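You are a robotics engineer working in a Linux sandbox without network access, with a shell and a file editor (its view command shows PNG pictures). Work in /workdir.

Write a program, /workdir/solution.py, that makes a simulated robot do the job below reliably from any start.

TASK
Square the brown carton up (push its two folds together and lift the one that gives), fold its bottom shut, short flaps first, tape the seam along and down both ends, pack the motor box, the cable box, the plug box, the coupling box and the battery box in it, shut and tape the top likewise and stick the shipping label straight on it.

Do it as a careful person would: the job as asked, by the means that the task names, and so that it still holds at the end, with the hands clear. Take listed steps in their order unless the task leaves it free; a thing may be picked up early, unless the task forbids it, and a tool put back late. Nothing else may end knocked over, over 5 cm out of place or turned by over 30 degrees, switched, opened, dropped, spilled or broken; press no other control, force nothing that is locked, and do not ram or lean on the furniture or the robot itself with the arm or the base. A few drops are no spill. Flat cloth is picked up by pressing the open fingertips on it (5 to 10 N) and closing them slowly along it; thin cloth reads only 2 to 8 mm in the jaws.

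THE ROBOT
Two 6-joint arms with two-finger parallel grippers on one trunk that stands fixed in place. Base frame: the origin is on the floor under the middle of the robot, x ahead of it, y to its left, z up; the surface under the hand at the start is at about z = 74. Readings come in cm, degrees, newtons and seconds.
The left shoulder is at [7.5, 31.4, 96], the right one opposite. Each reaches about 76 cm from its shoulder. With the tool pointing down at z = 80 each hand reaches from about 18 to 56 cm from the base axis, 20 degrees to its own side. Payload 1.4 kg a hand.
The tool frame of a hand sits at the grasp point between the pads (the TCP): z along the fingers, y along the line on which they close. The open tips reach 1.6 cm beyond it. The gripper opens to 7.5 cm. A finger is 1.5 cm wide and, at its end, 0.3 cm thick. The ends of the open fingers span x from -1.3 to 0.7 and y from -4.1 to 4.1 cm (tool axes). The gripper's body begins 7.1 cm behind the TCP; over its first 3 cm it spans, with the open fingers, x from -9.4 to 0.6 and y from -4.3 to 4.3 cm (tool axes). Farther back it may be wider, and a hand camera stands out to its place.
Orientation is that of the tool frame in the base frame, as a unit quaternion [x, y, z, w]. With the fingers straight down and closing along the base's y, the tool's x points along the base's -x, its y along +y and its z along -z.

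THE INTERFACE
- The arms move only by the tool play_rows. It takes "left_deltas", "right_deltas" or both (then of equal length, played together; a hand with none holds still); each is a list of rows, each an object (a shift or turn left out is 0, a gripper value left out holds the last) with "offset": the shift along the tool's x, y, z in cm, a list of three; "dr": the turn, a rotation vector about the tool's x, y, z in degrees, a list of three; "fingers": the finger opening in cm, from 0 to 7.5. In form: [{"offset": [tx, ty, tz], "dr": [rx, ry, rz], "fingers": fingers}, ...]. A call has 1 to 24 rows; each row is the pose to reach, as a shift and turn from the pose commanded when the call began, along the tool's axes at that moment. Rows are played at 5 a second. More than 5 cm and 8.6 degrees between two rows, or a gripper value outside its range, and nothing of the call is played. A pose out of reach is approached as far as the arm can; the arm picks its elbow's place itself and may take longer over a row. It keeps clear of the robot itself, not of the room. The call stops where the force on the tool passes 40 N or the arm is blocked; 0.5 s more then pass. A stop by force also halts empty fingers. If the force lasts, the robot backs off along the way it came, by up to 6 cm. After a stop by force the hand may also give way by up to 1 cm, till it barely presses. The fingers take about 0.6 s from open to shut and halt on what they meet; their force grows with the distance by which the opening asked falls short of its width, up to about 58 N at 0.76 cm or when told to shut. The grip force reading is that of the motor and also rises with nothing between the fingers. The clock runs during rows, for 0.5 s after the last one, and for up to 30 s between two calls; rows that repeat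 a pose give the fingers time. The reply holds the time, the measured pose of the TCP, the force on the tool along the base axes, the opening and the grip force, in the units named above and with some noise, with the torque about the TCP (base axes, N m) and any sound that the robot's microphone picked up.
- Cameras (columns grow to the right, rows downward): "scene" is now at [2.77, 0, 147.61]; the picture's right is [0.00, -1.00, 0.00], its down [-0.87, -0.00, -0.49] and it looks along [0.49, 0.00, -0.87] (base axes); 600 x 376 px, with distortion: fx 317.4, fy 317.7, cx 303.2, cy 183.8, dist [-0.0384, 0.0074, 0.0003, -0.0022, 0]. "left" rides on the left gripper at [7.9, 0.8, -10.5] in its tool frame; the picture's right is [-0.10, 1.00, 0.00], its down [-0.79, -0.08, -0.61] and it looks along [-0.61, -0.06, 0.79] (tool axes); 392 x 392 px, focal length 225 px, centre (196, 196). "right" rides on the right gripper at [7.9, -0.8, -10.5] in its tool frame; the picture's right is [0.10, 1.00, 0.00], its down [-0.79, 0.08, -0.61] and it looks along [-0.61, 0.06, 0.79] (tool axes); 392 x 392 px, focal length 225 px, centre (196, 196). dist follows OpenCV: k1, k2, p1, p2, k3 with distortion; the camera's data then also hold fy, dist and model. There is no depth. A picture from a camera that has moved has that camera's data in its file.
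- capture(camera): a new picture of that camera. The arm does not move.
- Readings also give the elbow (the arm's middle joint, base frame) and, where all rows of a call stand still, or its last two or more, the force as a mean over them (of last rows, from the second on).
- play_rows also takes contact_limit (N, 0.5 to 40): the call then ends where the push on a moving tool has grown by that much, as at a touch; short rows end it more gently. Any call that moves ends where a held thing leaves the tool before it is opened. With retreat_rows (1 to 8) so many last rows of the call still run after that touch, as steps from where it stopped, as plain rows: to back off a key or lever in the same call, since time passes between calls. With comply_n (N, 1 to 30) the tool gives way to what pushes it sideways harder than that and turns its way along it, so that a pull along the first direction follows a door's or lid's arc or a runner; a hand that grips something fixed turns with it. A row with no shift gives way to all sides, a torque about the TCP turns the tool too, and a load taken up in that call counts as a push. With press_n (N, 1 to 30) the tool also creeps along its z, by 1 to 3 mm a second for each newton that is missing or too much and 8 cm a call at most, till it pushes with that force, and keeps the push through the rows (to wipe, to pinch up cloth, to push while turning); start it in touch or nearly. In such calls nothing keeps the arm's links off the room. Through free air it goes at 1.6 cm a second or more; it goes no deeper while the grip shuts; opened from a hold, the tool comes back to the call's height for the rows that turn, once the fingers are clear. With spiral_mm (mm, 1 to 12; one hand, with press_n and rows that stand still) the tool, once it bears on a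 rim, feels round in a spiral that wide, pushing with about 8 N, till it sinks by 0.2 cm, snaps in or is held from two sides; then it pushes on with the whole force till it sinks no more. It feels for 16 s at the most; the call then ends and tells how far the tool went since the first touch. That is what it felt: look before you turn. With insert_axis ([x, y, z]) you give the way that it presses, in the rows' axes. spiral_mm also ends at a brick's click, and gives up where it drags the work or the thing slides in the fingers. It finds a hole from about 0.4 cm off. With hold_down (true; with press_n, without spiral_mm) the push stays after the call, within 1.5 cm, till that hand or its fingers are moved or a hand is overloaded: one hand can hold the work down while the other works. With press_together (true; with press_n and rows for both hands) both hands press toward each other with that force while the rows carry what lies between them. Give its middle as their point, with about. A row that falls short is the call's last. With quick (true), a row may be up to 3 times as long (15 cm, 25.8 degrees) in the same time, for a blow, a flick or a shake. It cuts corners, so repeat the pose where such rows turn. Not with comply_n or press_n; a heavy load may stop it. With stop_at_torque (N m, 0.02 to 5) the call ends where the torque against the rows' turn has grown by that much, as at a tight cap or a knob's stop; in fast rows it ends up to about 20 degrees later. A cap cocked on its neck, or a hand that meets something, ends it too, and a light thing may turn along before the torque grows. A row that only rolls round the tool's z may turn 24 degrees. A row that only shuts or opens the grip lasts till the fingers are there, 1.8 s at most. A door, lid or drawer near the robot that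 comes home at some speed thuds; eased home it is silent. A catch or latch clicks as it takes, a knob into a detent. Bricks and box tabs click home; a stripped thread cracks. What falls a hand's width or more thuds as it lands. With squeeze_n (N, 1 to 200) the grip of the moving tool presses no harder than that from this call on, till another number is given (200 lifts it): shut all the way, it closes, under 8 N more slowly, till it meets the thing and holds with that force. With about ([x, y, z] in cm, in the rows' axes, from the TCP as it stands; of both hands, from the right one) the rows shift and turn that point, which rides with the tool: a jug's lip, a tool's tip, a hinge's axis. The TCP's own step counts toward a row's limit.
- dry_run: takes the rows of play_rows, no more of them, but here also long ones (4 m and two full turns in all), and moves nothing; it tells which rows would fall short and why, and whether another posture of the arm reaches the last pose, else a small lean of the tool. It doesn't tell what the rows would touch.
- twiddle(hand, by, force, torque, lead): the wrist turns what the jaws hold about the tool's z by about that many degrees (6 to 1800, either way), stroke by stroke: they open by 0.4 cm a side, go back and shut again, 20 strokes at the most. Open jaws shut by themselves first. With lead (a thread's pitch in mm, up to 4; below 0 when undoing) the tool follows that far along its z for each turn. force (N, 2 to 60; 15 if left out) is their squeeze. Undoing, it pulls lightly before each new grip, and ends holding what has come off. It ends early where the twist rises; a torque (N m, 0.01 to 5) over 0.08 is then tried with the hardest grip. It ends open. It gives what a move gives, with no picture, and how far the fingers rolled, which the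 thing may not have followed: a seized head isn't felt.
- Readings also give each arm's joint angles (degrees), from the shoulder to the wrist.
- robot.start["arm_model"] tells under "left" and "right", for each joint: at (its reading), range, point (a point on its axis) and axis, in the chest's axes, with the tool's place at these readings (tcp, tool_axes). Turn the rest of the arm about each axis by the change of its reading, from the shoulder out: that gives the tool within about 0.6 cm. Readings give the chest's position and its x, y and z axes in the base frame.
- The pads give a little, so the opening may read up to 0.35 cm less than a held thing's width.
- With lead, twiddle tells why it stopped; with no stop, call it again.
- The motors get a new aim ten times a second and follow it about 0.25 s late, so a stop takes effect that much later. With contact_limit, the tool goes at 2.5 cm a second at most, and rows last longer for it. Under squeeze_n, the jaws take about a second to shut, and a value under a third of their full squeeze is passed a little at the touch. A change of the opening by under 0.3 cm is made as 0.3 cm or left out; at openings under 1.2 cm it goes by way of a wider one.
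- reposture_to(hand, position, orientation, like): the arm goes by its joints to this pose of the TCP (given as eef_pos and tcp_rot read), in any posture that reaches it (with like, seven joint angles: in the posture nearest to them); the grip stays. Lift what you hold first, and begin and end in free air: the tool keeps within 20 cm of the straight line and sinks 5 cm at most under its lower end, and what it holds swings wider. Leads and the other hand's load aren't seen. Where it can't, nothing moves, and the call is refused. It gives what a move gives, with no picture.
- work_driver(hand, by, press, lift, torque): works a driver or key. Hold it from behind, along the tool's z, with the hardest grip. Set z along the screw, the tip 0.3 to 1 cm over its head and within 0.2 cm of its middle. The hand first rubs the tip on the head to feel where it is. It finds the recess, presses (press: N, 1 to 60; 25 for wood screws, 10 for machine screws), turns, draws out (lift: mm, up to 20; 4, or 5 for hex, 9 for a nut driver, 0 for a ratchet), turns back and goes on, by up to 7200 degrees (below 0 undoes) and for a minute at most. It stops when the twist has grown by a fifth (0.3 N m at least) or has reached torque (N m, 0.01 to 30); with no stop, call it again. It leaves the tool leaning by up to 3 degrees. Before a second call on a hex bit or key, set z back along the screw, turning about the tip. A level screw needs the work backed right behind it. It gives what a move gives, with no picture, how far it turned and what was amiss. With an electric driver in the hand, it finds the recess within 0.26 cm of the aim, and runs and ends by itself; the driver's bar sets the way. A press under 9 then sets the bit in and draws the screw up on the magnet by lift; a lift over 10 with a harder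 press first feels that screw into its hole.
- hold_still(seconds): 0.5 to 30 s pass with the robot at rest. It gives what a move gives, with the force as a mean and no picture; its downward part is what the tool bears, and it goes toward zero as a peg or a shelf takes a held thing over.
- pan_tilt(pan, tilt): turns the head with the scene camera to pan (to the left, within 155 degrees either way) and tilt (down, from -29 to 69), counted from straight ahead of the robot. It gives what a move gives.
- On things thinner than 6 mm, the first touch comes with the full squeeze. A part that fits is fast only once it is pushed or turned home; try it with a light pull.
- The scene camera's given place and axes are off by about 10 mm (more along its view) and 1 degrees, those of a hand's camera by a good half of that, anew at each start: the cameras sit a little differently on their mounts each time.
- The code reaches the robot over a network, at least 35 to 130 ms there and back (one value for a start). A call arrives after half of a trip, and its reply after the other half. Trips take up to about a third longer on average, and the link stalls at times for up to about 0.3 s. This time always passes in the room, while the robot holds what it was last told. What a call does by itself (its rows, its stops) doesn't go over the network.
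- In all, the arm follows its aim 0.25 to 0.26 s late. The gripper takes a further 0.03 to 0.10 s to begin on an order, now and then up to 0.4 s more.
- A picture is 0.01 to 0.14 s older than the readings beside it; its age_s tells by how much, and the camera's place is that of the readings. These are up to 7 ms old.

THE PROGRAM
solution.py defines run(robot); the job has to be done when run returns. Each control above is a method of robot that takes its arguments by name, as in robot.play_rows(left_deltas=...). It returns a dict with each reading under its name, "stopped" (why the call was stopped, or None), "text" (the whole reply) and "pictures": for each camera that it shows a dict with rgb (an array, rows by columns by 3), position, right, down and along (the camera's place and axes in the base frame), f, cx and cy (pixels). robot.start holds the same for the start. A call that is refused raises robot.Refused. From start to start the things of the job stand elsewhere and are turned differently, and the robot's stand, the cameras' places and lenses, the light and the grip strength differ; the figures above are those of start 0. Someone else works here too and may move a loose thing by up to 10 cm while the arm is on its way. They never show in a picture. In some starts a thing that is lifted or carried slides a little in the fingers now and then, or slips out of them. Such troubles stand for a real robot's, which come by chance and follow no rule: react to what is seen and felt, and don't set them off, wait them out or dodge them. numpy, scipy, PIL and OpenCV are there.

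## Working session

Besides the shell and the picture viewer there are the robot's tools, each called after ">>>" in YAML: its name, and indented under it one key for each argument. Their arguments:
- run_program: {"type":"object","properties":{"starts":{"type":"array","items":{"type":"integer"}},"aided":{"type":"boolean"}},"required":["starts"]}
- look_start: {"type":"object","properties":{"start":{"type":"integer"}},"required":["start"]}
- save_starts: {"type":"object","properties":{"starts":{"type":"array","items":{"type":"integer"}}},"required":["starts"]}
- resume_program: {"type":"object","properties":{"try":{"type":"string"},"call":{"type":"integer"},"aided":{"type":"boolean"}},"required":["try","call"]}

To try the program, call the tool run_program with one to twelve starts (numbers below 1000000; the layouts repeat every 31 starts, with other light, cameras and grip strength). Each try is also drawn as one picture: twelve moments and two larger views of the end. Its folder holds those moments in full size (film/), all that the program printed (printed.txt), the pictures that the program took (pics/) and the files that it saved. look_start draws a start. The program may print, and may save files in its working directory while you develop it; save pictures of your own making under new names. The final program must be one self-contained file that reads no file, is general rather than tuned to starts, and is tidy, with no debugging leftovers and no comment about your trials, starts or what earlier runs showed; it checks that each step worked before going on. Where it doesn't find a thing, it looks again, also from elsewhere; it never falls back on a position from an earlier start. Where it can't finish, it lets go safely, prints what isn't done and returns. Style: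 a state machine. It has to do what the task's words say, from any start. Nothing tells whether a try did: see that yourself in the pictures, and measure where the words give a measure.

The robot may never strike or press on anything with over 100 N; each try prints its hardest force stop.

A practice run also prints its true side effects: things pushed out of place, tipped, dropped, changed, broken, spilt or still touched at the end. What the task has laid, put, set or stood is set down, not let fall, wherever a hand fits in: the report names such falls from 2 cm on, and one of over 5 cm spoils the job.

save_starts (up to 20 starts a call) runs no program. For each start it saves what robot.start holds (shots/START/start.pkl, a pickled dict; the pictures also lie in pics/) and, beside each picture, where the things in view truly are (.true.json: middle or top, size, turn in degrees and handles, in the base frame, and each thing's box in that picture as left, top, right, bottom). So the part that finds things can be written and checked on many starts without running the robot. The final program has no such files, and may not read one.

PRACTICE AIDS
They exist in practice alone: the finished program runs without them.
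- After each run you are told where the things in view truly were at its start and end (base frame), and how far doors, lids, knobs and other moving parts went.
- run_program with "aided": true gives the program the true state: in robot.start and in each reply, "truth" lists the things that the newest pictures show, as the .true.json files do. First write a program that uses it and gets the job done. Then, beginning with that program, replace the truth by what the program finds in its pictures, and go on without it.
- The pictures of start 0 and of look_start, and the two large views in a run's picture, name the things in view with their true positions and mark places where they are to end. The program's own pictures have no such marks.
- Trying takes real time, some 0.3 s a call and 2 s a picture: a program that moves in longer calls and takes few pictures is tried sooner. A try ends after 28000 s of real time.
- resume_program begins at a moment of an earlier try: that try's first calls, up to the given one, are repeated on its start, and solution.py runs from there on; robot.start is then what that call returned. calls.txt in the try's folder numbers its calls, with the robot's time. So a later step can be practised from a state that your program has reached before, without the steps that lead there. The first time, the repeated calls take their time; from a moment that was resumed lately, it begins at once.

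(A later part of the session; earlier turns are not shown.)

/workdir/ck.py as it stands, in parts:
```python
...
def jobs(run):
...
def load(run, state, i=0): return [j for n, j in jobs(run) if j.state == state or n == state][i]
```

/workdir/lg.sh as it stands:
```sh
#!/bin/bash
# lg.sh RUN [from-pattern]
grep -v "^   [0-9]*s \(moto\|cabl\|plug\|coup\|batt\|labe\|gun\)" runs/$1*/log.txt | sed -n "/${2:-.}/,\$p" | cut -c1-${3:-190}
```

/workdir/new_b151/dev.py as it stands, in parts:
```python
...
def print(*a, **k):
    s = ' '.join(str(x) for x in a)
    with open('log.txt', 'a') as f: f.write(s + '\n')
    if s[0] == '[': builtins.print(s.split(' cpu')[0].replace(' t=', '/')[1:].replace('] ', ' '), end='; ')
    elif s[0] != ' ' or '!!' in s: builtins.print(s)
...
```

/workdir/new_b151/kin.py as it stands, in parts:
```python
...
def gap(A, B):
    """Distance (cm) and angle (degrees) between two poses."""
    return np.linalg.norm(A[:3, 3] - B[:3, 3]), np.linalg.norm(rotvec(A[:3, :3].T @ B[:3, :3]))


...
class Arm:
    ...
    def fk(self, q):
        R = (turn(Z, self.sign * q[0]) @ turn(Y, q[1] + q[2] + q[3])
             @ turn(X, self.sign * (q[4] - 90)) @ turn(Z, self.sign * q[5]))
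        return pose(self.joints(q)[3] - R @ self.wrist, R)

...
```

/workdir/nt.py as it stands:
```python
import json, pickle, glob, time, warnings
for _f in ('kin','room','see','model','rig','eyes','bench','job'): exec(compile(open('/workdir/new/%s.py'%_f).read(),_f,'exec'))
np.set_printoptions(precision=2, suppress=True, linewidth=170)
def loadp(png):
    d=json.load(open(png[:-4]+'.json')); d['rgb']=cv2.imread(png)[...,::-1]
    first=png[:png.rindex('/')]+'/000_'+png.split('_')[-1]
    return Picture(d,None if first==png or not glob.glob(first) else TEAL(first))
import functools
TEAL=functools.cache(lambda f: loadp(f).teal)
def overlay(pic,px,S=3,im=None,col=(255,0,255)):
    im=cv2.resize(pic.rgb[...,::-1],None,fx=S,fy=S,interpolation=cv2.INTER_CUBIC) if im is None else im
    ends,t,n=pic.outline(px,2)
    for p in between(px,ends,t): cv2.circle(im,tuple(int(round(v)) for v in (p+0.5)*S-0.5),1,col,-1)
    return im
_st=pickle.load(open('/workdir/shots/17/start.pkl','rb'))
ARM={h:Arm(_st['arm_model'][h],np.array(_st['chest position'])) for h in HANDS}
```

>>> run_program:
  starts: [22,28,23]
  aided: true

```text
start 22: the program ran to its end; ended at 1212 s after 675 calls; force stops 0; side effects: none; picture: runs/153_start22/film.png
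truly, at the start (base frame, cm): motor box middle [33.1, 39.3, 76.1], turned -110.0 degrees; brown carton inside top [50.2, 14.1, 82.8], turned -114.0 degrees; cable box middle [50.9, 45.3, 75.8], turned -107.0 degrees; plug box middle [53.0, 33.1, 75.6], turned -165.0 degrees; coupling box middle [66.1, 39.3, 76.0], turned 79.0 degrees; shipping label middle [76.5, -24.9, 81.5], turned -118.0 degrees; brown carton back bottom flap middle [38.7, 0.6, 75.2], turned to 0.0 degrees (shut 90.0, open 0.0); brown carton right bottom flap middle [37.7, -2.7, 74.5], turned to -0.0 degrees (shut 90.0, open 0.0); brown carton back wall middle [47.3, -3.2, 75.2], turned to 178.0 degrees (shut 90.0, open 0.0); brown carton front bottom flap middle [45.7, 16.1, 74.2], turned to 0.0 degrees (shut 90.0, open 0.0); brown carton left bottom flap middle [47.4, 19.2, 74.9], turned to 0.0 degrees (shut 90.0, open 0.0); brown carton back top flap middle [55.9, -7.0, 75.2], turned to 0.0 degrees (shut 90.0, open 0.0); brown carton left wall middle [55.7, 15.5, 74.9], turned to 2.0 degrees (shut 90.0, open 0.0); brown carton front top flap middle [62.8, 8.5, 74.2], turned to 0.0 degrees (shut 90.0, open 0.0); brown carton left top flap middle [63.9, 11.9, 74.9], turned to 0.0 degrees (shut 90.0, open 0.0)
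truly, at the end (base frame, cm): brown carton middle [51.8, -5.3, 79.2], turned -158.0 degrees; shipping label middle [50.1, -0.2, 84.5], turned -68.0 degrees; red tape gun middle [52.7, -34.5, 76.9], turned 13.0 degrees
truly, parts that move: brown carton back bottom flap turns from 90 (shut) to 0 (open) degrees: 0 at the start, 0 to 90.4 on the way, 90 at the end; brown carton right bottom flap turns from 90 (shut) to 0 (open) degrees: -0 at the start, -0 to 152.7 on the way, 89.7 at the end; brown carton back wall turns from 90 (shut) to 0 (open) degrees: 178 at the start, 45 to 178 on the way, 88.8 at the end; brown carton front bottom flap turns from 90 (shut) to 0 (open) degrees: 0 at the start, 0 to 90.3 on the way, 90 at the end; brown carton left bottom flap turns from 90 (shut) to 0 (open) degrees: 0 at the start, 0 to 157.5 on the way, 89.7 at the end; brown carton back top flap turns from 90 (shut) to 0 (open) degrees: 0 at the start, 0 to 90.3 on the way, 90.1 at the end; brown carton left wall turns from 90 (shut) to 0 (open) degrees: 2 at the start, 2 to 135 on the way, 91.2 at the end; brown carton front top flap turns from 90 (shut) to 0 (open) degrees: 0 at the start, 0 to 90.3 on the way, 90.1 at the end
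1/1 calibrate; 57/97 survey; 61/101 stage_gun; 80/127 clear; 97/148 clear; 117/174 clear; 140/204 clear; 164/236 clear; 167/240 slide; 180/264 clear; 183/269 square; Could not square the carton up: its folds do not give.
199/299 square; 214/333 turn_over; 233/373 bottom_short; 243/396 bottom_long; 276/473 tape_bottom; 334/592 turn_upright; 353/642 pack; 381/681 pack; 405/719 pack; 433/762 pack; 463/806 pack; 488/845 top_short; 507/880 top_long; 529/923 tape_top; 600/1067 label; 640/1150 rub_label; 656/1186 return_gun; The carton is packed, taped and labelled.

start 28: the program ran to its end; ended at 877 s after 497 calls; force stops 0; side effects: none; picture: runs/153_start28/film.png
truly, at the start (base frame, cm): brown carton middle [33.7, -3.3, 74.2], turned -74.0 degrees; motor box middle [46.0, 26.4, 76.1], turned 15.0 degrees; brown carton inside top [29.4, -4.5, 82.8], turned -74.0 degrees; cable box middle [70.4, 23.7, 75.8], turned -3.0 degrees; plug box middle [41.4, 16.3, 75.6], turned -128.0 degrees; coupling box middle [30.4, 33.8, 76.0], turned -92.0 degrees; battery box middle [59.8, 7.1, 75.3], turned 168.0 degrees; shipping label middle [62.8, -48.9, 81.5], turned -82.0 degrees; brown carton back bottom flap middle [29.3, -22.2, 75.2], turned to 0.0 degrees (shut 90.0, open 0.0); brown carton back wall middle [38.3, -19.7, 75.2], turned to 178.0 degrees (shut 90.0, open 0.0); brown carton front bottom flap middle [24.6, -5.9, 74.2], turned to 0.0 degrees (shut 90.0, open 0.0); brown carton left bottom flap middle [24.1, -2.4, 74.9], turned to 0.0 degrees (shut 90.0, open 0.0); brown carton left wall middle [32.7, 0.1, 74.9], turned to 2.0 degrees (shut 90.0, open 0.0); brown carton left top flap middle [41.4, 2.5, 74.9], turned to 0.0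 degrees (shut 90.0, open 0.0); brown carton back top flap middle [47.3, -17.1, 75.2], turned to 0.0 degrees (shut 90.0, open 0.0); brown carton front top flap middle [42.7, -0.8, 74.2], turned to 0.0 degrees (shut 90.0, open 0.0)
truly, at the end (base frame, cm): brown carton middle [37.7, -6.5, 79.2], turned 145.0 degrees; motor box middle [36.3, 42.0, 76.1], turned -1.0 degrees; brown carton inside top [42.6, 0.7, 74.8], turned 145.0 degrees; cable box middle [47.2, 51.6, 75.8], turned -1.0 degrees; plug box middle [50.6, 42.3, 75.6], turned 16.0 degrees; coupling box middle [30.4, 33.8, 76.0], turned -92.0 degrees; battery box middle [58.5, 33.3, 75.3], turned -116.0 degrees; shipping label middle [62.8, -48.9, 81.5], turned -82.0 degrees; red tape gun middle [37.2, -49.2, 76.9], turned 34.0 degrees; brown carton right top flap middle [32.4, 7.7, 88.2], turned to 0.1 degrees (shut 90.0, open 0.0)
truly, parts that move: brown carton back bottom flap turns from 90 (shut) to 0 (open) degrees: 0 at the start, 0 to 90.3 on the way, 90.1 at the end; brown carton back wall turns from 90 (shut) to 0 (open) degrees: 178 at the start, 45 to 178 on the way, 91.8 at the end; brown carton front bottom flap turns from 90 (shut) to 0 (open) degrees: 0 at the start, 0 to 90.3 on the way, 90.2 at the end; brown carton left bottom flap turns from 90 (shut) to 0 (open) degrees: 0 at the start, 0 to 153.8 on the way, 89.9 at the end; brown carton left wall turns from 90 (shut) to 0 (open) degrees: 2 at the start, 2 to 135 on the way, 88.2 at the end; brown carton left top flap turns from 90 (shut) to 0 (open) degrees: 0 at the start, 0 to 0 on the way, 0 at the end; brown carton back top flap turns from 90 (shut) to 0 (open) degrees: 0 at the start, 0 to 2.1 on the way, 0.8 at the end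; brown carton front top flap turns from 90 (shut) to 0 (open) degrees: 0 at the start, 0 to 1.3 on the way, 1 at the end
1/1 calibrate; 59/113 survey; 63/117 stage_gun; 82/144 clear; 101/175 clear; 123/206 clear; 142/236 clear; 165/270 clear; 168/275 slide; 176/291 clear; 179/296 square; 192/330 turn_over; 208/367 bottom_short; 210/369 true_up; 226/402 bottom_short; 237/431 bottom_long; 265/493 tape_bottom; 322/615 turn_upright; 341/666 pack; Could not pack the boxes: the motor has slid in the fingers.
378/716 pack; Could not pack the boxes: the motor has slid in the fingers.
411/762 pack; Could not pack the boxes: the motor has slid in the fingers.
447/810 pack; Could not pack the boxes: the fingers have missed the motor.
466/833 pack; Could not pack the boxes: the motor has slid in the fingers.
497/877 pack;

start 23: the program ran to its end; ended at 303 s after 206 calls; force stops 0; side effects: none; picture: runs/153_start23/film.png
truly, at the start (base frame, cm): brown carton middle [49.0, -1.5, 74.2], turned -90.0 degrees; motor box middle [39.0, 32.3, 76.1], turned -10.0 degrees; brown carton inside top [44.5, -1.5, 82.8], turned -90.0 degrees; cable box middle [68.8, 2.4, 75.8], turned -116.0 degrees; plug box middle [69.5, 16.3, 75.6], turned -129.0 degrees; coupling box middle [58.8, 36.0, 76.0], turned 69.0 degrees; battery box middle [51.3, 21.8, 75.3], turned 87.0 degrees; shipping label middle [74.5, -43.0, 81.5], turned -90.0 degrees; brown carton back bottom flap middle [39.6, -18.5, 75.2], turned to 0.0 degrees (shut 90.0, open 0.0); brown carton front bottom flap middle [39.6, -1.5, 74.2], turned to 0.0 degrees (shut 90.0, open 0.0); brown carton left bottom flap middle [40.0, 2.0, 74.9], turned to 0.0 degrees (shut 90.0, open 0.0); brown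 carton left wall middle [49.0, 2.0, 74.9], turned to 2.0 degrees (shut 90.0, open 0.0); brown carton back wall middle [49.0, -18.5, 75.2], turned to 178.0 degrees (shut 90.0, open 0.0); brown carton left top flap middle [58.0, 2.0, 74.9], turned to 0.0 degrees (shut 90.0, open 0.0); brown carton front top flap middle [58.4, -1.5, 74.2], turned to 0.0 degrees (shut 90.0, open 0.0); brown carton back top flap middle [58.4, -18.5, 75.2], turned to 0.0 degrees (shut 90.0, open 0.0)
truly, at the end (base frame, cm): motor box middle [43.6, 41.3, 76.1], turned 16.0 degrees; brown carton inside top [44.5, -1.5, 82.8], turned -90.0 degrees; cable box middle [67.5, 6.0, 75.8], turned -117.0 degrees; plug box middle [43.1, 50.2, 75.6], turned -152.0 degrees; coupling box middle [58.8, 36.0, 76.0], turned 69.0 degrees; battery box middle [57.8, 45.1, 75.3], turned 167.0 degrees; shipping label middle [74.5, -43.0, 81.5], turned -90.0 degrees; red tape gun middle [46.3, -54.9, 76.9], turned 35.0 degrees; brown carton back bottom flap middle [39.6, -18.5, 75.2], turned to 0.0 degrees (shut 90.0, open 0.0)
truly, parts that move: brown carton back bottom flap turns from 90 (shut) to 0 (open) degrees: 0 at the start, 0 to 0 on the way, 0 at the end; brown carton front bottom flap turns from 90 (shut) to 0 (open) degrees: 0 at the start, 0 to 0 on the way, 0 at the end; brown carton left bottom flap turns from 90 (shut) to 0 (open) degrees: 0 at the start, 0 to 0 on the way, 0 at the end; brown carton left wall turns from 90 (shut) to 0 (open) degrees: 2 at the start, 2 to 2 on the way, 2 at the end; brown carton back wall turns from 90 (shut) to 0 (open) degrees: 178 at the start, 178 to 178 on the way, 178 at the end; brown carton left top flap turns from 90 (shut) to 0 (open) degrees: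 0 at the start, 0 to 0 on the way, 0 at the end; brown carton front top flap turns from 90 (shut) to 0 (open) degrees: 0 at the start, 0 to 0 on the way, 0 at the end; brown carton back top flap turns from 90 (shut) to 0 (open) degrees: 0 at the start, 0 to 0 on the way, 0 at the end
1/1 calibrate; 55/94 survey; 59/98 stage_gun; 81/128 clear; 100/153 clear; 121/185 clear; 134/206 clear; 156/242 clear; 170/264 clear; Could not make room for the carton: the cable box cannot be got at.
180/279 clear; Could not make room for the carton: the cable box cannot be got at.
189/287 clear; Could not make room for the carton: the cable box cannot be got at.
197/294 clear; Could not make room for the carton: the cable box cannot be got at.
206/303 clear;
```

```bash
cd /workdir; ./lg.sh 153_start28 "turn_upright" 220 | head -60; sed -n 175,260p new/eyes.py
```

```text
[322 t=615] turn_upright cpu33
   325s carton [ 46  -3 -29  92  87  90  92  90]  q0.82
   340s carton [ 42   1 -34  89   2   1   1   2]  q0.92
[341 t=666] pack cpu36
   342s carton [ 42   1 -34  89   3   1   1   1]  q0.91
   346H moto(34 44 -2)e(-0.4 -0.1 -0.1 -0) q1.00
   356 held motor [-2.1  0.1  0.2] [  0.  -10.2   0.8] q0.75
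Could not pack the boxes: the motor has slid in the fingers.
[378 t=716] pack cpu38
   379s carton [ 42   1 -34  89   2   1   1   1]  q0.91
   381H moto(32 44 -2)e(-0.4 0.0 -0.1 -0) q1.00
   391 held motor [-1.9  0.1  0.3] [-0.  0.  0.] q0.74
Could not pack the boxes: the motor has slid in the fingers.
[411 t=762] pack cpu40
   412s carton [ 42   1 -34  89   3   1   1   1]  q0.91
   414H moto(30 44 -2)e(-0.3 -0.0 -0.0 0) q1.00
   427 held motor [-1.6  0.1  0.3] [ 0.  -2.5  0.4] q0.73
Could not pack the boxes: the motor has slid in the fingers.
[447 t=810] pack cpu42
   448s carton [ 42   1 -34  89   2   1   1   2]  q0.91
   450H moto(31 44 -2)e(-1.9 0.4 -0.1 -0) q1.00
Could not pack the boxes: the fingers have missed the motor.
[466 t=833] pack cpu43
   467s carton [ 42   1 -34  89   3   1   1   2]  q0.92
   469H moto(37 42 -2)e(-0.3 -0.0 -0.1 -1) q1.00
   478 held motor [-1.8  0.1  0.2] [ 0.  -6.4  0.7] q0.75
Could not pack the boxes: the motor has slid in the fingers.
[497 t=877] pack cpu45
        sights = (pic, colour + " grey", "table brown"), (pic, colour + " grey brown tape", "table"), (pic, colour, "not " + colour)

        def laid(size, *search):
            return max(((*self.level(sight, lambda T: [block(T, size)], TABLE + size[2] / 2, *search), size) for sight in sights), key=first)
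        if guesses:
            score, T, _ = laid(size, guesses, (1, 1, 8), (14, 9, 6, 4, 3, 2))
            return T if score > 0.55 else None
        areas = size[0] * size[1] * vec(0.25, 3)
        middles = {p for glare in ("", " grey brown") for p in self.middles(pic, colour, TABLE + 0.7 * size[2], areas, taken, glare)}
        search = [(*p, yaw) for p in middles for yaw in range(0, 180, 30)], (2, 2, 25), (6, 5, 4, 3, 2, 2)
        best = laid(size, *search)
        if best[0] < 0.7:
            sides = [s for s in itertools.permutations(size) if s[2] < 7.5 and (s[0] > s[1]) == (size[0] > size[1])]
            best = max((laid(s, *search) for s in sides), key=lambda found: found[0] + 0.12 * (found[2] == size))
        if best[0] < 0.55:
            return None
        self.size[name] = best[2]
        return best[1]

    def gun(self, pic, guesses):
        if not guesses:
            middles = np.array(list(self.middles(pic, "red", GUN_HEIGHT + 2, (8, 70))))
            pairs = [(hub, bearing(hub - handle) - bearing(HUB - HANDLE)) for hub, handle in itertools.permutations(middles, 2)
                     if 9 < np.linalg.norm(hub - handle) < 16]
            guesses = [(*(hub - (turn(Z, yaw) @ HUB)[:2]), yaw) for hub, yaw in pairs]
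        sight = (pic, "red", "table tape brown orange")
        score, values = match(sight, lambda v: red_parts(flat(*v, GUN_HEIGHT)), guesses, (1.5, 1.5, 6), (14, 9, 6, 4, 3, 2))
        return flat(*values, GUN_HEIGHT) if score > 0.5 else None

    def label(self, pic, guesses, taken=(), height=LABEL_HEIGHT):
        guesses = guesses or [(*p, yaw) for p in self.middles(pic, "paper", height, (35, 130), taken) for yaw in (0, -30, 30, -60, 60)]
        reaches = (8, 6, 4, 3, 2, 2) if pic.hand is None else (24, 16, 10, 6, 4, 3, 2, 2)
        score, T = self.level((pic, "paper", "not paper"), lambda T: [block(T, LABEL)], height, guesses, (2, 2, 20), reaches)
        return T if score > 0.5 else None

    def taped(self, pic, points, across):
        """Whether there is tape at all of these points: it shows less blue than the card on either side of it."""
        blue = sample(pic.tint[..., 1], pic.project(points[:, None] + np.outer((-5.5, 5.5, -1.2, 0, 1.2), across)))
        return (blue[:, :2].min(1) - blue[:, 2:].min(1)).min() > 0.12

    def held(self, hand, name, grip):
        """The tool's pose in the frame of the box or gun that it holds, which may have slid or turned between the pads.

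        The gun's tilt shows only to the head, which sees it edge on."""
        pic = self.capture(hand)

        def refit(grip, sight, shape, angles, spread, reaches):
            guesses = [(0, 0, 0, 0, angle, 0) for angle in angles]
            score, values = match(sight, lambda v: shape(pic.hand @ nudge(v) @ inv(grip)), guesses, spread, reaches)
            return grip @ inv(nudge(values)) if score > 0.3 else grip
        close = (30, 20, 12, 8, 5, 3, 3)
        if name in BOXES:
            sight = (pic, BOXES[name][1] + " white", "table brown")
            return refit(grip, sight, lambda T: [block(T, self.size[name])], (0, -8, 8), (0.6, 0.15, 0.4, 0.7, 5, 0.7), close)
        grip = refit(grip, (pic, "orange tape yellow", "not orange tape yellow red"), tape_roll, [0], (0.6, 0.15, 0.4, 0.7, 1, 0.7), close)
        sight = (self.capture("scene"), "red orange tape brown", "table grey dark")
        return refit(grip, sight, bright_parts, (0, -5, 5), (0.15, 0.15, 0.7, 1, 4, 1), (7, 5, 4, 3, 2, 2))
```

```bash
cd /workdir; ./lg.sh 153_start23 "stage_gun" 200 | head -50; ./lg.sh 153_start22 "calibrate" 200 | grep -v "^\[" | cut -c1-150 | sed -n 1,200p | grep -i "carton\|!!\|Could" | tail -42
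```

```text
[59 t=98] stage_gun cpu8
   60s carton [48 -1  0  1]  q0.98
   61s carton [48 -1  0  1]  q0.98
   64H gun(50 -46 10)e(-0.5 -0.4 0.0 -0) q0.85
   80s carton [48 -1  0  1] e[-0.6  0.  -0.2] -0 tilt0 th2  q0.98
[81 t=128] clear cpu9
   82s carton [48 -2  0  1] e[-0.6 -0.  -0.2] -0 tilt0 th2  q0.98
   84H moto(39 32 169)e(-0.1 -0.0 -0.0 -1) q0.95
   89 held motor [-0.  -0.1  0.2] [ 0.3  1.5 -0.6] q0.99
[100 t=153] clear cpu11
   102s carton [48 -2  0  1] e[-0.6 -0.  -0.2] -0 tilt0 th2  q0.99
   104H batt(51 22 -3)e(0.1 -0.2 -0.6 -0) q0.94
   110 held battery [ 0.2 -0.1  0.2] [-0.3 13.6  0.5] q0.69
[121 t=185] clear cpu13
   123s carton [48 -1  0  1] e[-0.6  0.  -0.2] -0 tilt0 th2  q0.98
   128H plug(69 16 50)e(-0.2 -0.3 -1.0 -1) q0.96
[134 t=206] clear cpu15
   136s carton [48 -1  0  1] e[-0.6  0.  -0.5] -0 tilt1 th2  q0.98
   140H plug(61 18 49)e(-0.0 0.1 -0.8 -1) q0.95
   148 held plug [ 0.3 -0.1 -0.1] [-0.9  1.6  1.5] q0.77
[156 t=242] clear cpu17
   158s carton [48 -2  0  1] e[-0.6 -0.  -0.5] -0 tilt1 th2  q0.99
   164H cabl(68 2 63)e(-0.5 -0.3 -1.0 -1) q0.96
[170 t=264] clear cpu18
   173s carton [48 -1  0  1] e[-0.7  0.  -0.5] -0 tilt1 th2  q0.96
Could not make room for the carton: the cable box cannot be got at.
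[180 t=279] clear cpu19
   181s carton [48 -1  0  1] e[-0.6  0.  -0.5] -0 tilt1 th2  q0.96
Could not make room for the carton: the cable box cannot be got at.
[189 t=287] clear cpu19
   190s carton [48 -1  0  1] e[-0.6  0.  -0.5] -0 tilt1 th2  q0.96
Could not make room for the carton: the cable box cannot be got at.
[197 t=294] clear cpu20
   198s carton [48 -1  0  1] e[-0.6  0.  -0.5] -0 tilt1 th2  q0.96
Could not make room for the carton: the cable box cannot be got at.
[206 t=303] clear cpu21
   81s carton [ 53  12 -24   2]  q0.98
   99s carton [ 53  12 -24   2]  q0.98
   119s carton [ 53  12 -24   2]  q0.98
   142s carton [ 53  12 -24   2]  q0.98
   166s carton [ 53  12 -24   2]  q0.98
   182s carton [42  1  2  0] e[-0.7  0.1 -0.5] -0 tilt1 th2  q0.97
   184s carton [42  1  2  0] e[-0.7  0.1 -0.5] -0 tilt1 th2  q0.97
Could not square the carton up: its folds do not give.
   200s carton [42  1  1  0] e[-0.7  0.1 -0.5] 0 tilt1 th2  q0.97
   213s carton [43  4  2 85]  q0.75
   215s carton [43  4  2 86]  q0.76
   234s carton [ 41   0 -92  91   0   0   3   1] e[-0.5 -0.  -0.1] -0 tilt0 th88  q0.82
   235s carton [ 41   0 -92  92   0   0   3   1] e[-0.5 -0.  -0.1] -0 tilt0 th88  q0.83
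   245s carton [ 42   0 -92  92  -2  92   4  92]  q0.93
   258s carton [ 44  -2 -48  90  -1  93   3  85]  q0.86
   269s carton [ 45  -2 -31  89  -1  95   1  85]  q0.85
   278s carton [ 45  -2 -31  90  50  96  53  85]  q0.86
   279s carton [ 45  -2 -31  90  50  97  53  85]  q0.87
   325s carton [ 45  -2 -31  90  88  91  90  90]  q0.90
   337s carton [ 45  -2 -31  90  88  91  92  90]  q0.87
   352s carton [ 42   1 -33  92   1   2   2   2]  q0.94
   354s carton [ 42   1 -33  92   1   2   2   2]  q0.95
   383s carton [ 42   1 -33  92   1   0   2   2]  q0.93
   407s carton [ 42   1 -33  92   1   0   2   0]  q0.94
   435s carton [ 42   1 -33  92   1   0   2   0]  q0.94
   465s carton [ 42   1 -33  92   1   0   2   0]  q0.93
   490s carton [ 42   1 -33  92   1   0   2   0]  q0.93
   506s carton [ 42   1 -33  92  -1  70   2  69]  q0.93
   508s carton [ 42   1 -33  92  -1  70   2  69]  q0.93
   531s carton [ 42   1 -33  93  52  90  53  90]  q0.95
   532s carton [ 42   1 -33  93  52  90  53  90]  q0.95
   544s carton [ 44  -2 -34  93  52  90  53  90]  q0.95
   591s carton [ 44  -2 -34  92  89  90  94  90]  q0.92
   603s carton [ 44  -2 -34  92  88  90  91  90]  q0.94
   617s carton [48  3 22 91 90 90 89 90]  q0.90
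   618s carton [48  3 22 91 90 90 89 90]  q0.91
   638s carton [48  3 22 91 90 90 90 90]  q0.91
   641s carton [48  3 22 91 90 91 89 90]  q0.92
   654s carton [48  3 22 91 90 91 88 90]  q0.90
   657s carton [48  3 22 91 90 91 88 90]  q0.90
   675s carton [48  3 22 91 90 91 89 90]  q0.90
The carton is packed, taped and labelled.
```

```bash
cd /workdir; ls runs/153_start28/pics | grep -E "^(35|39|42|47)" | head -20; cat new/see.py; cat ck.py
```

```text
352_left.json
352_left.png
356_right.json
356_right.png
391_scene.json
391_scene.png
392_left.json
392_left.png
426_scene.json
426_scene.png
427_left.json
427_left.png


CORNERS = np.array([(x, y, z) for x in (-1, 1) for y in (-1, 1) for z in (-1, 1)], float)
COLOURS = {  # log red/green and log blue/green, less those of the table
    "table": [(0, 0)], "grey": [(0.34, 0)], "brown": [(0.52, -0.3)], "tape": [(0.7, -0.62)],
    "orange": [(0.9, -0.75), (0.9, -1.1)], "yellow": [(0.42, -0.8), (0.5, -1.3)],
    "green": [(-0.2, -0.32), (0.02, -0.24)], "blue": [(-0.2, 0.5), (0.05, 0.33)], "red": [(1.15, -0.08)]}


def corners(blocks):
    """The eight corners of each block."""
    T = np.array([T for T, _ in blocks])
    return np.einsum("bij,bkj->bki", T[:, :3, :3], CORNERS * np.array([half for _, half in blocks])[:, None]) + T[:, None, :3, 3]


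def sample(image, px):
    px = np.asarray(px, np.float32)
    return cv2.remap(image, px.reshape(len(px), -1, 2), None, cv2.INTER_LINEAR).reshape(px.shape[:-1] + image.shape[2:])


def between(px, ends, t):
    """Points part of the way between pairs of projected corners."""
    px = px.reshape(-1, 2)
    return px[ends[:, 0]] * (1 - t[:, None]) + px[ends[:, 1]] * t[:, None]


def commonest_teal(tints):
    """The least red of the colours that are common among these."""
    counts, reds, blues = np.histogram2d(*tints.T, bins=60, range=((-0.9, 0.3), (-0.6, 0.6)))
    counts = cv2.GaussianBlur(counts, (0, 0), 1)
    i, j = np.argwhere((counts == cv2.dilate(counts, np.ones((7, 7)))) & (counts > 0.12 * counts.max()))[0]
    return vec(reds[i], blues[j]) + 0.01


class Picture:
    """A picture without its lens's distortion, its pixels sorted by colour, and the camera's pose T."""

    def __init__(self, pic, teal=None):
        """teal is the table's colour as this camera shows it; if it is not given, the table must fill much of the picture."""
        u, _, vt = np.linalg.svd(np.column_stack([pic["right"], pic["down"], pic["along"]]))
        self.T, self.hand = pose(pic["position"], u @ vt), None
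        self.f = vec(pic["f"], pic.get("fy", pic["f"]))
        self.c = vec(pic["cx"], pic["cy"]) - 0.5
        K = np.array([[self.f[0], 0, self.c[0]], [0, self.f[1], self.c[1]], [0, 0, 1]])
        self.rgb = cv2.undistort(np.ascontiguousarray(pic["rgb"]), K, np.array(pic.get("dist", np.zeros(5)), float))
        smooth = cv2.GaussianBlur(self.rgb.astype(np.float32), (0, 0), 0.6) + 4
        tint = np.log(smooth[..., ::2] / smooth[..., 1:2])
        table = (np.abs(tint - (commonest_teal(tint[smooth[..., 1] > 50]) if teal is None else teal[:2])).max(-1) < 0.08) & (smooth[..., 1] > 50)
        self.teal = np.median(np.dstack([tint, smooth[..., 1]])[table], 0) if teal is None or table.mean() > 0.05 else teal
        self.tint, self.light = tint - self.teal[:2], smooth[..., 1] / self.teal[2]
        self.look = np.dstack([self.tint, 0.15 * np.minimum(self.light, 1.8)])
        unlike = np.array([np.min([((self.tint - np.float32(t)) ** 2).sum(-1) for t in tints], 0) for tints in COLOURS.values()])
        unlike[list(COLOURS).index("grey")] -= (self.light > 1.35) & (smooth.min(-1) > 205)  # overexposed white has lost its tint
        for d, nearest in zip(unlike, unlike == unlike.min(0)):  # a thin fringe of mixed colour goes to what lies beside it
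            d += 10 - 10 * cv2.dilate(cv2.erode(nearest.astype(np.uint8), np.ones((3, 3))), np.ones((7, 7)))
        lit = smooth.max(-1) > 0.17 * self.teal[2]
        self.colour = {name: nearest & lit for name, nearest in zip(COLOURS, unlike == unlike.min(0))}
        self.colour["white"] = self.colour["grey"] & (self.light > 0.85)
        self.colour["dark"] = self.colour["grey"] & (self.light < 0.7) | ~lit
        self.colour["paper"] = self.colour["white"] & (self.light > 0.7 * cv2.dilate(self.light, np.ones((41, 41))))
        self.masks = {}

    def mask(self, colours):
        """The pixels of any of these colours; with "not" before them, all others."""
        if colours not in self.masks:
            names = colours.split()
            self.masks[colours] = (np.any([self.colour[name] for name in names if name != "not"], 0) != ("not" in names)).astype(np.float32)
        return self.masks[colours]

    def patches(self, colours, least=12, width=1):
        """The pixels of each patch of these colours, the largest first; without the parts that are narrower than width."""
        mask = cv2.morphologyEx(self.mask(colours).astype(np.uint8), cv2.MORPH_OPEN, np.ones((2, 2), np.uint8), anchor=(0, 0))
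        mask = cv2.morphologyEx(mask, cv2.MORPH_CLOSE, np.ones((3, 3), np.uint8))
        mask = cv2.morphologyEx(mask, cv2.MORPH_OPEN, cv2.getStructuringElement(cv2.MORPH_ELLIPSE, (width, width)))
        _, labels, stats, _ = cv2.connectedComponentsWithStats(mask)
        return [np.argwhere(labels == i)[:, ::-1] for i in 1 + np.argsort(-stats[1:, 4])[:16] if stats[i, 4] >= least]

    def project(self, p, T=None):
        """Pixels of points; NaN for those that are not before the camera."""
        q = apply(inv(self.T if T is None else T), p)
        return q[..., :2] / np.where(q[..., 2:] > 1, q[..., 2:], np.nan) * self.f + self.c

    def on_level(self, px, z):
        xy = (np.asarray(px, float) - self.c) / self.f
        d = np.concatenate([xy, np.ones(xy.shape[:-1] + (1,))], -1) @ self.T[:3, :3].T
        return self.T[:3, 3] + d * ((z - self.T[2, 3]) / d[..., 2:])

    def outline(self, px, spacing=2.5):
        """Points on the outline of projected blocks: the two corners that each lies between, how far along, and its normal."""
        ends, lines = [], []
        for b in np.flatnonzero(np.isfinite(px).all((1, 2))):
            hull = 8 * b + cv2.convexHull(px[b].astype(np.float32), returnPoints=False).ravel()
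            ends.append(np.column_stack([hull, np.roll(hull, -1)]))
        if not ends:
            return np.zeros((0, 2), int), np.zeros(0), np.zeros((0, 2))
        starts = np.cumsum([0] + [len(e) for e in ends[:-1]])
        ends, px = np.vstack(ends), px.reshape(-1, 2)
        a, d = px[ends[:, 0]], px[ends[:, 1]] - px[ends[:, 0]]
        length = np.linalg.norm(d, axis=1)
        normal = d[:, ::-1] * (1, -1) / (length[:, None] + 1e-9)
        count = np.minimum(length / spacing + 0.4, 200).astype(int)
        i = np.repeat(np.arange(len(ends)), count)
        t = (np.arange(len(i)) - (np.cumsum(count) - count)[i] + 0.5) / count[i]
        at = a[i] + d[i] * t[:, None]
        outside = np.maximum.reduceat((at + 0.3 * normal[i]) @ normal.T - (a * normal).sum(1), starts, 1).min(1) > 0
        keep = outside & (at > 3).all(1) & (at < vec(*self.rgb.shape[1::-1]) - 4).all(1)
        return ends[i[keep]], t[keep], normal[i[keep]]

    def edges(self, px, colours, ground, reach):
        """Look across the outline, up to reach pixels either way, for where the colours give way to those of the ground.

        Gives the outline's points for which such an edge is seen, and how far along its normal each edge lies."""
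        ends, t, normal = self.outline(px)
        if not len(t):
            return ends, t, normal, t
        at = between(px, ends, t)
        steps = np.arange(-reach - 3, reach + 3.1, 0.5)
        line = at[:, None] + normal[:, None] * steps[:, None]
        own, other = (sample(self.mask(c), line) for c in (colours, ground))
        total = np.cumsum(own - other, 1)
        best = 6 + np.argmax((total - 0.002 * np.abs(steps))[:, 6:-6], 1)
        rows, near = np.arange(len(t))[:, None], best[:, None] + np.arange(-5, 7)
        seen = (own[rows, near[:, :5]].mean(1) > 0.6) & (other[rows, near[:, -3:]].mean(1) > 0.5)
        tint = sample(self.look, line[rows, near])
        inner, outer = tint[:, :2].mean(1, keepdims=True), tint[:, -2:].mean(1, keepdims=True)
        share = ((tint - outer) * (inner - outer)).sum(-1) / (((inner - outer) ** 2).sum(-1) + 1e-6)
        shift = steps[near[:, 0]] - 0.25 + 0.5 * share.clip(0, 1).sum(1)
        return ends[seen], t[seen], normal[seen], ((at * normal).sum(1) + shift)[seen]


def misfit(px, edges):
    """By how many pixels the projected blocks' outline misses each edge."""
    ends, t, normal, level = edges
    return np.nan_to_num((between(px, ends, t) * normal).sum(1) - level)


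def fit(draw, sights, guess, spread, reaches, noise=1):
    """The values for which outlines lie best on the edges seen, and the misfits in each sight.

    draw(values) gives projected blocks for each sight, which is a picture, the thing's colours and the ground's.
    The values keep to the guess within about their spread where the pictures, good to noise pixels, don't tell."""
    guess, spread = vec(*guess), vec(*spread)
    x = guess
    for reach in reaches:
        edges = [pic.edges(px, colours, ground, reach) for px, (pic, colours, ground) in zip(draw(x), sights)]

        def errors(x):
            return np.concatenate([misfit(px, e) for px, e in zip(draw(x), edges)])
        r = errors(x)
        J = np.column_stack([(errors(x + d) - r) * 1e3 for d in np.diag(spread) * 1e-3])
        step = np.zeros(len(x))
        for scale in (0.5, 0.3, 0.2):
            w = 1 / (1 + ((r + J @ step) / max(scale * reach, 0.5)) ** 2) / max(noise, reach / 3) ** 2
            step = -np.linalg.solve(J.T * w @ J + np.eye(len(x)), J.T * w @ r + (x - guess) / spread)
        x = x + step * spread
    return x, [misfit(px, e) for px, e in zip(draw(x), edges)]


def agreement(sight, px):
    """The share of the blocks' outline, as far as nothing hides it, along which the picture shows an edge."""
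    pic, colours, ground = sight
    ends, t, normal = pic.outline(px)
    if len(t) < 8:
        return 0.0
    beside = between(px, ends, t) + 2 * normal
    open_to_view = (sample(pic.mask(colours) + pic.mask(ground), beside) > 0.5).sum()
    size = np.ptp(between(px, ends, t), axis=0).max()
    misses = misfit(px, pic.edges(px, colours, ground, 3)) / min(0.9 + size / 120, 2.5)
    return np.exp(-misses ** 2).sum() / max(open_to_view, 0.5 * len(t))


def match(sight, shape, guesses, spread, reaches):
    """How well shape(values) fits the picture at best, from any of the guesses, and those values."""
    def draw(values):
        return [sight[0].project(corners(shape(values)))]
    best = (0.0, None)
    for guess in guesses:
        values = fit(draw, [sight], guess, spread, reaches)[0]
        best = max(best, (agreement(sight, draw(values)[0]), values), key=first)
    return best
"""load a checkpointed Job offline: job = load('095_start34', 'tape_bottom')"""
from nt import *
import io, glob
def jobs(run):
    class U(pickle.Unpickler):
        def persistent_load(s, k): return None if k == 'robot' else globals()[k]
    out = []
    with open(glob.glob('runs/%s*/log3.pkl' % run)[0], 'rb') as f:
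        while True:
            try: k, n, data = pickle.load(f)
            except EOFError: return out
            out.append((n, U(io.BytesIO(data)).load()))
def load(run, state, i=0): return [j for n, j in jobs(run) if j.state == state or n == state][i]
```

```bash
cd /workdir; python3 -c "
from PIL import Image
import glob
fs=sorted(glob.glob('runs/153_start28/pics/*_left.png'))[-9:]
print(fs)
W=Image.new('RGB',(392*3,392*2))
for i,f in enumerate([f for f in fs][-6:]): W.paste(Image.open(f),(392*(i%3),392*(i//3)))
W.save('view/a.png')"
```

```text
['runs/153_start28/pics/382_left.png', 'runs/153_start28/pics/392_left.png', 'runs/153_start28/pics/417_left.png', 'runs/153_start28/pics/427_left.png', 'runs/153_start28/pics/450_left.png', 'runs/153_start28/pics/463_left.png', 'runs/153_start28/pics/486_left.png', 'runs/153_start28/pics/505_left.png', 'runs/153_start28/pics/514_left.png']
```

View /workdir/view/a.png

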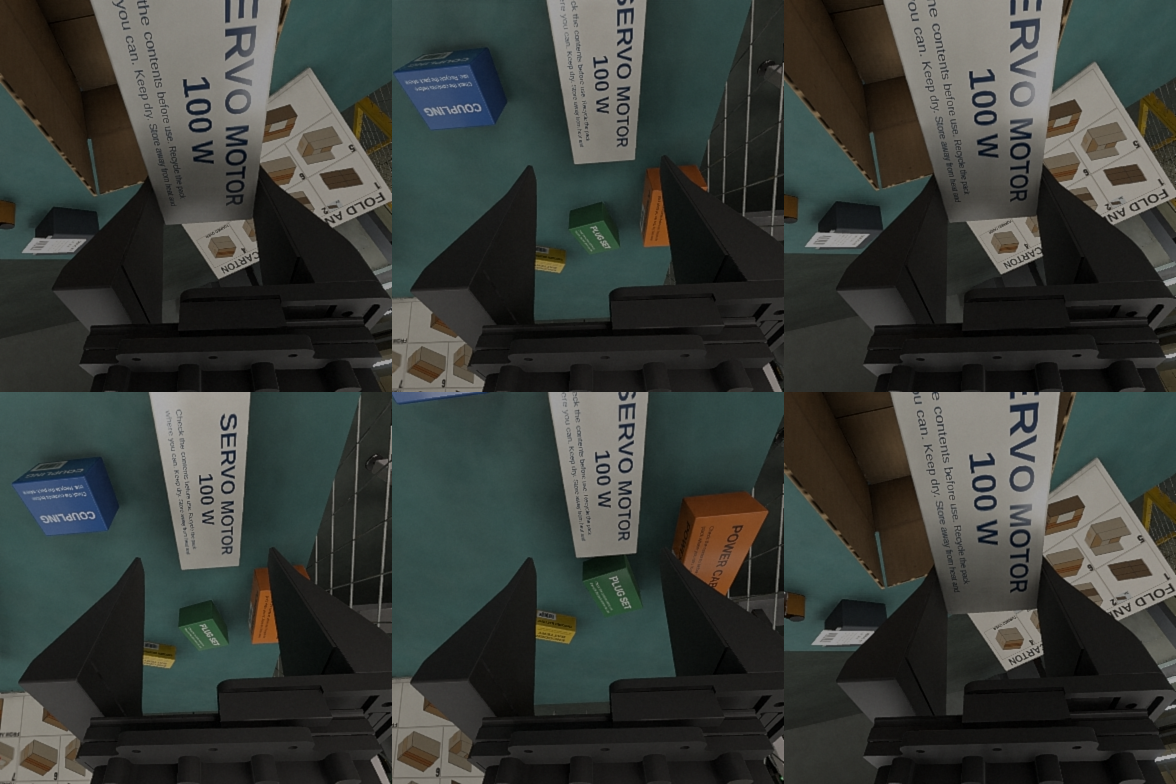

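```bash
cd /workdir; ls runs/152_start28/film runs/152_start22/film | tr '\n' ' '; ls runs/152_start28/pics | tail -24 | tr '\n' ' '; tail -75 runs/152_start28/calls.txt | awk '{printf "%s:%s:%s ", $1,$2,substr($4,1,4)}'; python3 -c "
from PIL import Image
import glob
fs=sorted(glob.glob('runs/152_start28/pics/*.png'))[-8:]
print(fs)
W=Image.new('RGB',(600*2,376*2))
for i,f in enumerate(fs[-3:]+sorted(glob.glob('runs/152_start22/film/*'))[6:7]): W.paste(Image.open(f).resize((600,376)) if 'scene' in f or 'film' in f else Image.open(f),(600*(i%2),376*(i//2)))
W.save('view/a.png')"
```

```text
runs/152_start22/film: 00_0s.png 01_180s.png 02_450s.png 03_649s.png 04_811s.png 05_910s.png 06_964s.png 07_986s.png 08_1013s.png 09_1039s.png 10_1067s.png 11_1094s.png  runs/152_start28/film: 00_0s.png 01_107s.png 02_161s.png 03_305s.png 04_387s.png 05_445s.png 06_521s.png 07_622s.png 08_659s.png 09_751s.png 10_792s.png 11_959s.png 374_scene.json 374_scene.png 375_left.json 375_left.png 397_scene.json 397_scene.png 399_left.json 399_left.png 410_scene.json 410_scene.png 411_left.json 411_left.png 426_scene.json 426_scene.png 428_scene.json 428_scene.png 438_scene.json 438_scene.png 440_left.json 440_left.png 447_scene.json 447_scene.png 448_left.json 448_left.png 464:862.0:play 465:862.9:repo 466:864.5:play 467:865.7:play 468:866.5:play 469:867.6:play 470:868.4:play 471:870.8:play 472:871.6:repo 473:873.3:play 474:874.6:play 475:875.4:play 476:876.4:play 477:877.2:play 478:879.3:play 479:880.1:repo 480:885.2:play 481:886.0:play 482:887.1:play 483:887.9:play 484:889.9:play 485:890.7:repo 486:892.2:play 487:893.4:play 488:894.2:play 489:895.2:play 490:896.0:play 491:898.1:play 492:898.9:repo 493:900.6:play 494:901.5:play 495:902.5:play 496:903.3:play 497:905.4:play 498:906.6:play 499:907.4:repo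 500:909.2:play 501:910.1:play 502:911.3:play 503:912.1:play 504:914.2:play 505:915.0:repo 506:918.8:play 507:919.6:play 508:920.6:play 509:921.4:play 510:923.5:play 511:924.3:repo 512:925.9:play 513:927.1:play 514:927.9:play 515:928.9:play 516:929.8:play 517:932.2:play 518:933.0:repo 519:934.7:play 520:935.5:play 521:936.5:play 522:937.3:play 523:939.5:play 524:940.3:repo 525:942.0:play 526:942.8:play 527:943.8:play 528:944.6:play 529:946.7:play 530:947.5:repo 531:949.3:play 532:950.1:play 533:951.1:play 534:951.9:play 535:954.5:play 536:955.3:repo 537:957.2:play 538:958.5:play ['runs/152_start28/pics/410_scene.png', 'runs/152_start28/pics/411_left.png', 'runs/152_start28/pics/426_scene.png', 'runs/152_start28/pics/428_scene.png', 'runs/152_start28/pics/438_scene.png', 'runs/152_start28/pics/440_left.png', 'runs/152_start28/pics/447_scene.png', 'runs/152_start28/pics/448_left.png']
```

View /workdir/view/a.png

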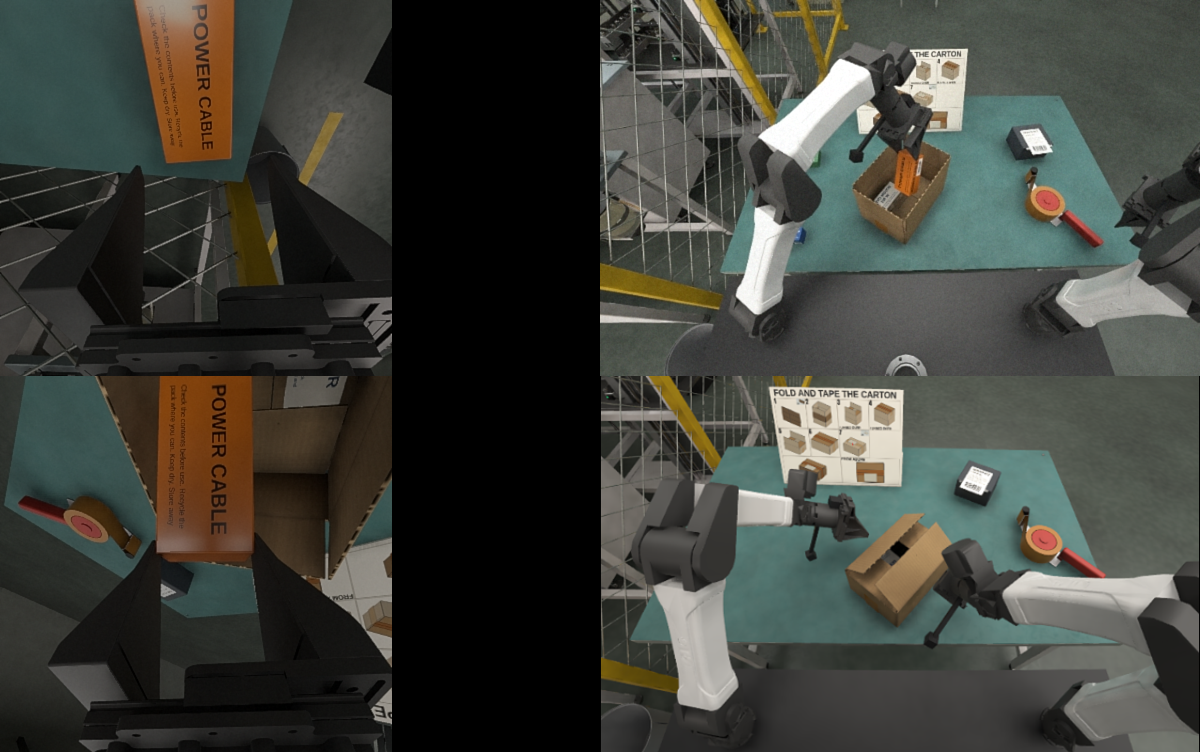

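```bash
cd /workdir; cat > lead.py <<'E'
from ck import *
import sys
for run in sys.argv[1:]:
    js = jobs(run); job = js[2][1]; rig = job.rig
    out = []
    with open(glob.glob('runs/%s*/moves.pkl' % run)[0], 'rb') as f:
        while True:
            try: m = pickle.load(f)
            except EOFError: break
            a = rig.arm[m['h']]
            d, ang = gap(a.fk(m['rows'][-1]), a.fk(m['motors']))
            st = [j.state for n, j in js if n <= m['n']][-1]
            if d > 4.6: out.append('%d%s:%s %.1f/%.0f' % (m['n'], m['h'][0], st[:8], d, ang))
    print(run, '  '.join(out))
E
python3 lead.py 153_start22 151_start103 151_start104 151_start110; tail -132 runs/152_start22/calls.txt | head -40 | awk '{printf "%s:%s:%s ", $1,$2,substr($4,1,4)}'
```

```text
153_start22 190r:square 4.9/9  253l:bottom_l 4.7/12  262l:bottom_l 5.0/9  262r:bottom_l 5.3/14  264l:bottom_l 5.0/10  264r:bottom_l 4.7/12  285r:tape_bot 4.7/7  287r:tape_bot 4.8/10  295l:tape_bot 7.9/15  296r:tape_bot 5.4/10  297r:tape_bot 4.6/7  298r:tape_bot 4.8/8  299r:tape_bot 5.8/14  300r:tape_bot 5.4/11  306l:tape_bot 8.9/17  343l:turn_upr 4.7/9  343r:turn_upr 6.3/12  347l:turn_upr 4.6/10  347r:turn_upr 6.3/13  501l:top_shor 5.9/12  512l:top_long 8.6/14  518r:top_long 5.5/11  519r:top_long 8.3/16  525l:top_long 5.7/11  525r:top_long 7.4/14  537l:tape_top 4.8/10  537r:tape_top 7.6/14  539l:tape_top 5.7/11  539r:tape_top 6.6/14  550r:tape_top 4.7/7  560l:tape_top 8.3/15  561r:tape_top 5.6/11  562r:tape_top 4.9/8  563r:tape_top 5.1/9  564r:tape_top 5.1/9  565r:tape_top 6.5/12  566r:tape_top 5.6/11  572l:tape_top 8.3/15  609l:label 5.6/10  609r:label 8.9/17  612l:label 6.7/15  632l:label 4.9/9
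151_start103 225l:bottom_l 4.9/12  235l:bottom_l 5.0/9  235r:bottom_l 5.4/14  237l:bottom_l 5.1/10  237r:bottom_l 4.7/12  263r:tape_bot 4.7/9  266r:tape_bot 5.2/9  271l:tape_bot 8.1/16  272r:tape_bot 5.7/10  273r:tape_bot 6.5/14  274r:tape_bot 5.4/11  280l:tape_bot 8.8/16  319r:turn_upr 5.6/11  323l:turn_upr 4.7/10  323r:turn_upr 6.3/13  364l:pack 5.1/12  364r:pack 7.6/14  366l:pack 6.0/14  366r:pack 6.6/15  497l:top_shor 7.0/15  510l:top_long 8.5/13  515r:top_long 5.6/11  516r:top_long 8.8/17  521l:top_long 5.0/10  522l:top_long 6.3/13  522r:top_long 7.5/14  537l:tape_top 4.6/11  537r:tape_top 6.8/13  539l:tape_top 5.5/12  539r:tape_top 6.9/15  554r:tape_top 4.7/11  556r:tape_top 5.0/8  558r:tape_top 5.6/9  562l:tape_top 8.3/15  563r:tape_top 5.7/10  564r:tape_top 4.9/7  565r:tape_top 5.1/8  566r:tape_top 6.4/13  567r:tape_top 5.6/11  573l:tape_top 8.7/16  613l:label 6.0/10  613r:label 8.7/18  616l:label 6.3/14  616r:label 4.9/12  640l:label 4.6/9
151_start104 262l:bottom_l 5.1/13  271l:bottom_l 4.9/9  271r:bottom_l 5.1/13  273l:bottom_l 4.8/9  305l:tape_bot 8.0/15  306r:tape_bot 5.4/11  307r:tape_bot 4.8/8  308r:tape_bot 6.7/13  309r:tape_bot 5.3/11  315l:tape_bot 7.9/15  356r:turn_upr 5.5/11  360r:turn_upr 6.2/13  508l:top_shor 5.4/11  520l:top_long 8.5/14  525r:top_long 6.0/12  526r:top_long 8.4/16  530l:top_long 5.4/11  530r:top_long 7.4/14  543r:tape_top 7.2/13  545l:tape_top 5.5/11  545r:tape_top 6.2/14  568l:tape_top 8.3/15  569r:tape_top 5.7/11  570r:tape_top 4.7/8  573r:tape_top 6.3/13  574r:tape_top 5.3/11  580l:tape_top 8.2/15  619l:label 5.1/9  619r:label 8.5/17  622l:label 6.5/15
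151_start110 189l:bottom_l 5.0/12  202l:bottom_l 5.0/9  202r:bottom_l 5.4/14  204l:bottom_l 4.9/9  204r:bottom_l 4.7/12  228r:tape_bot 4.9/10  231r:tape_bot 5.2/9  235l:tape_bot 8.0/15  236r:tape_bot 5.6/10  237r:tape_bot 4.7/7  238r:tape_bot 6.7/14  239r:tape_bot 5.2/11  245l:tape_bot 7.7/14  284r:turn_upr 5.6/11  288r:turn_upr 6.4/13  446l:top_shor 6.7/14  457l:top_long 8.3/13  462r:top_long 5.6/11  463r:top_long 8.5/16  470l:top_long 5.3/10  470r:top_long 7.5/14  482r:tape_top 6.4/11  484l:tape_top 5.5/11  484r:tape_top 6.4/14  497r:tape_top 5.2/12  503l:tape_top 8.0/15  504r:tape_top 5.6/10  505r:tape_top 6.6/13  506r:tape_top 5.4/11  512l:tape_top 7.9/14  551l:label 5.3/9  551r:label 8.3/16  554l:label 6.1/14  554r:label 5.0/11  563l:label 6.8/13  563r:label 5.6/14  565l:label 6.5/15  565r:label 4.6/11
493:902.7:play 494:904.5:play 495:905.5:play 496:908.4:play 497:909.3:play 498:910.3:play 499:910.3:capt 500:914.5:play 501:915.3:play 502:918.8:hold 503:921.3:play 504:922.5:play 505:928.0:play 506:928.1:capt 507:928.3:capt 508:934.3:play 509:935.2:play 510:935.3:capt 511:936.6:play 512:937.6:play 513:938.5:play 514:939.5:play 515:943.1:play 516:943.9:play 517:944.8:play 518:946.4:play 519:947.2:play 520:948.1:play 521:949.7:play 522:954.4:play 523:955.1:repo 524:955.9:repo 525:956.0:capt 526:956.2:capt 527:956.4:capt 528:956.7:capt 529:962.5:play 530:963.5:play 531:964.5:play 532:964.5:capt 
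```

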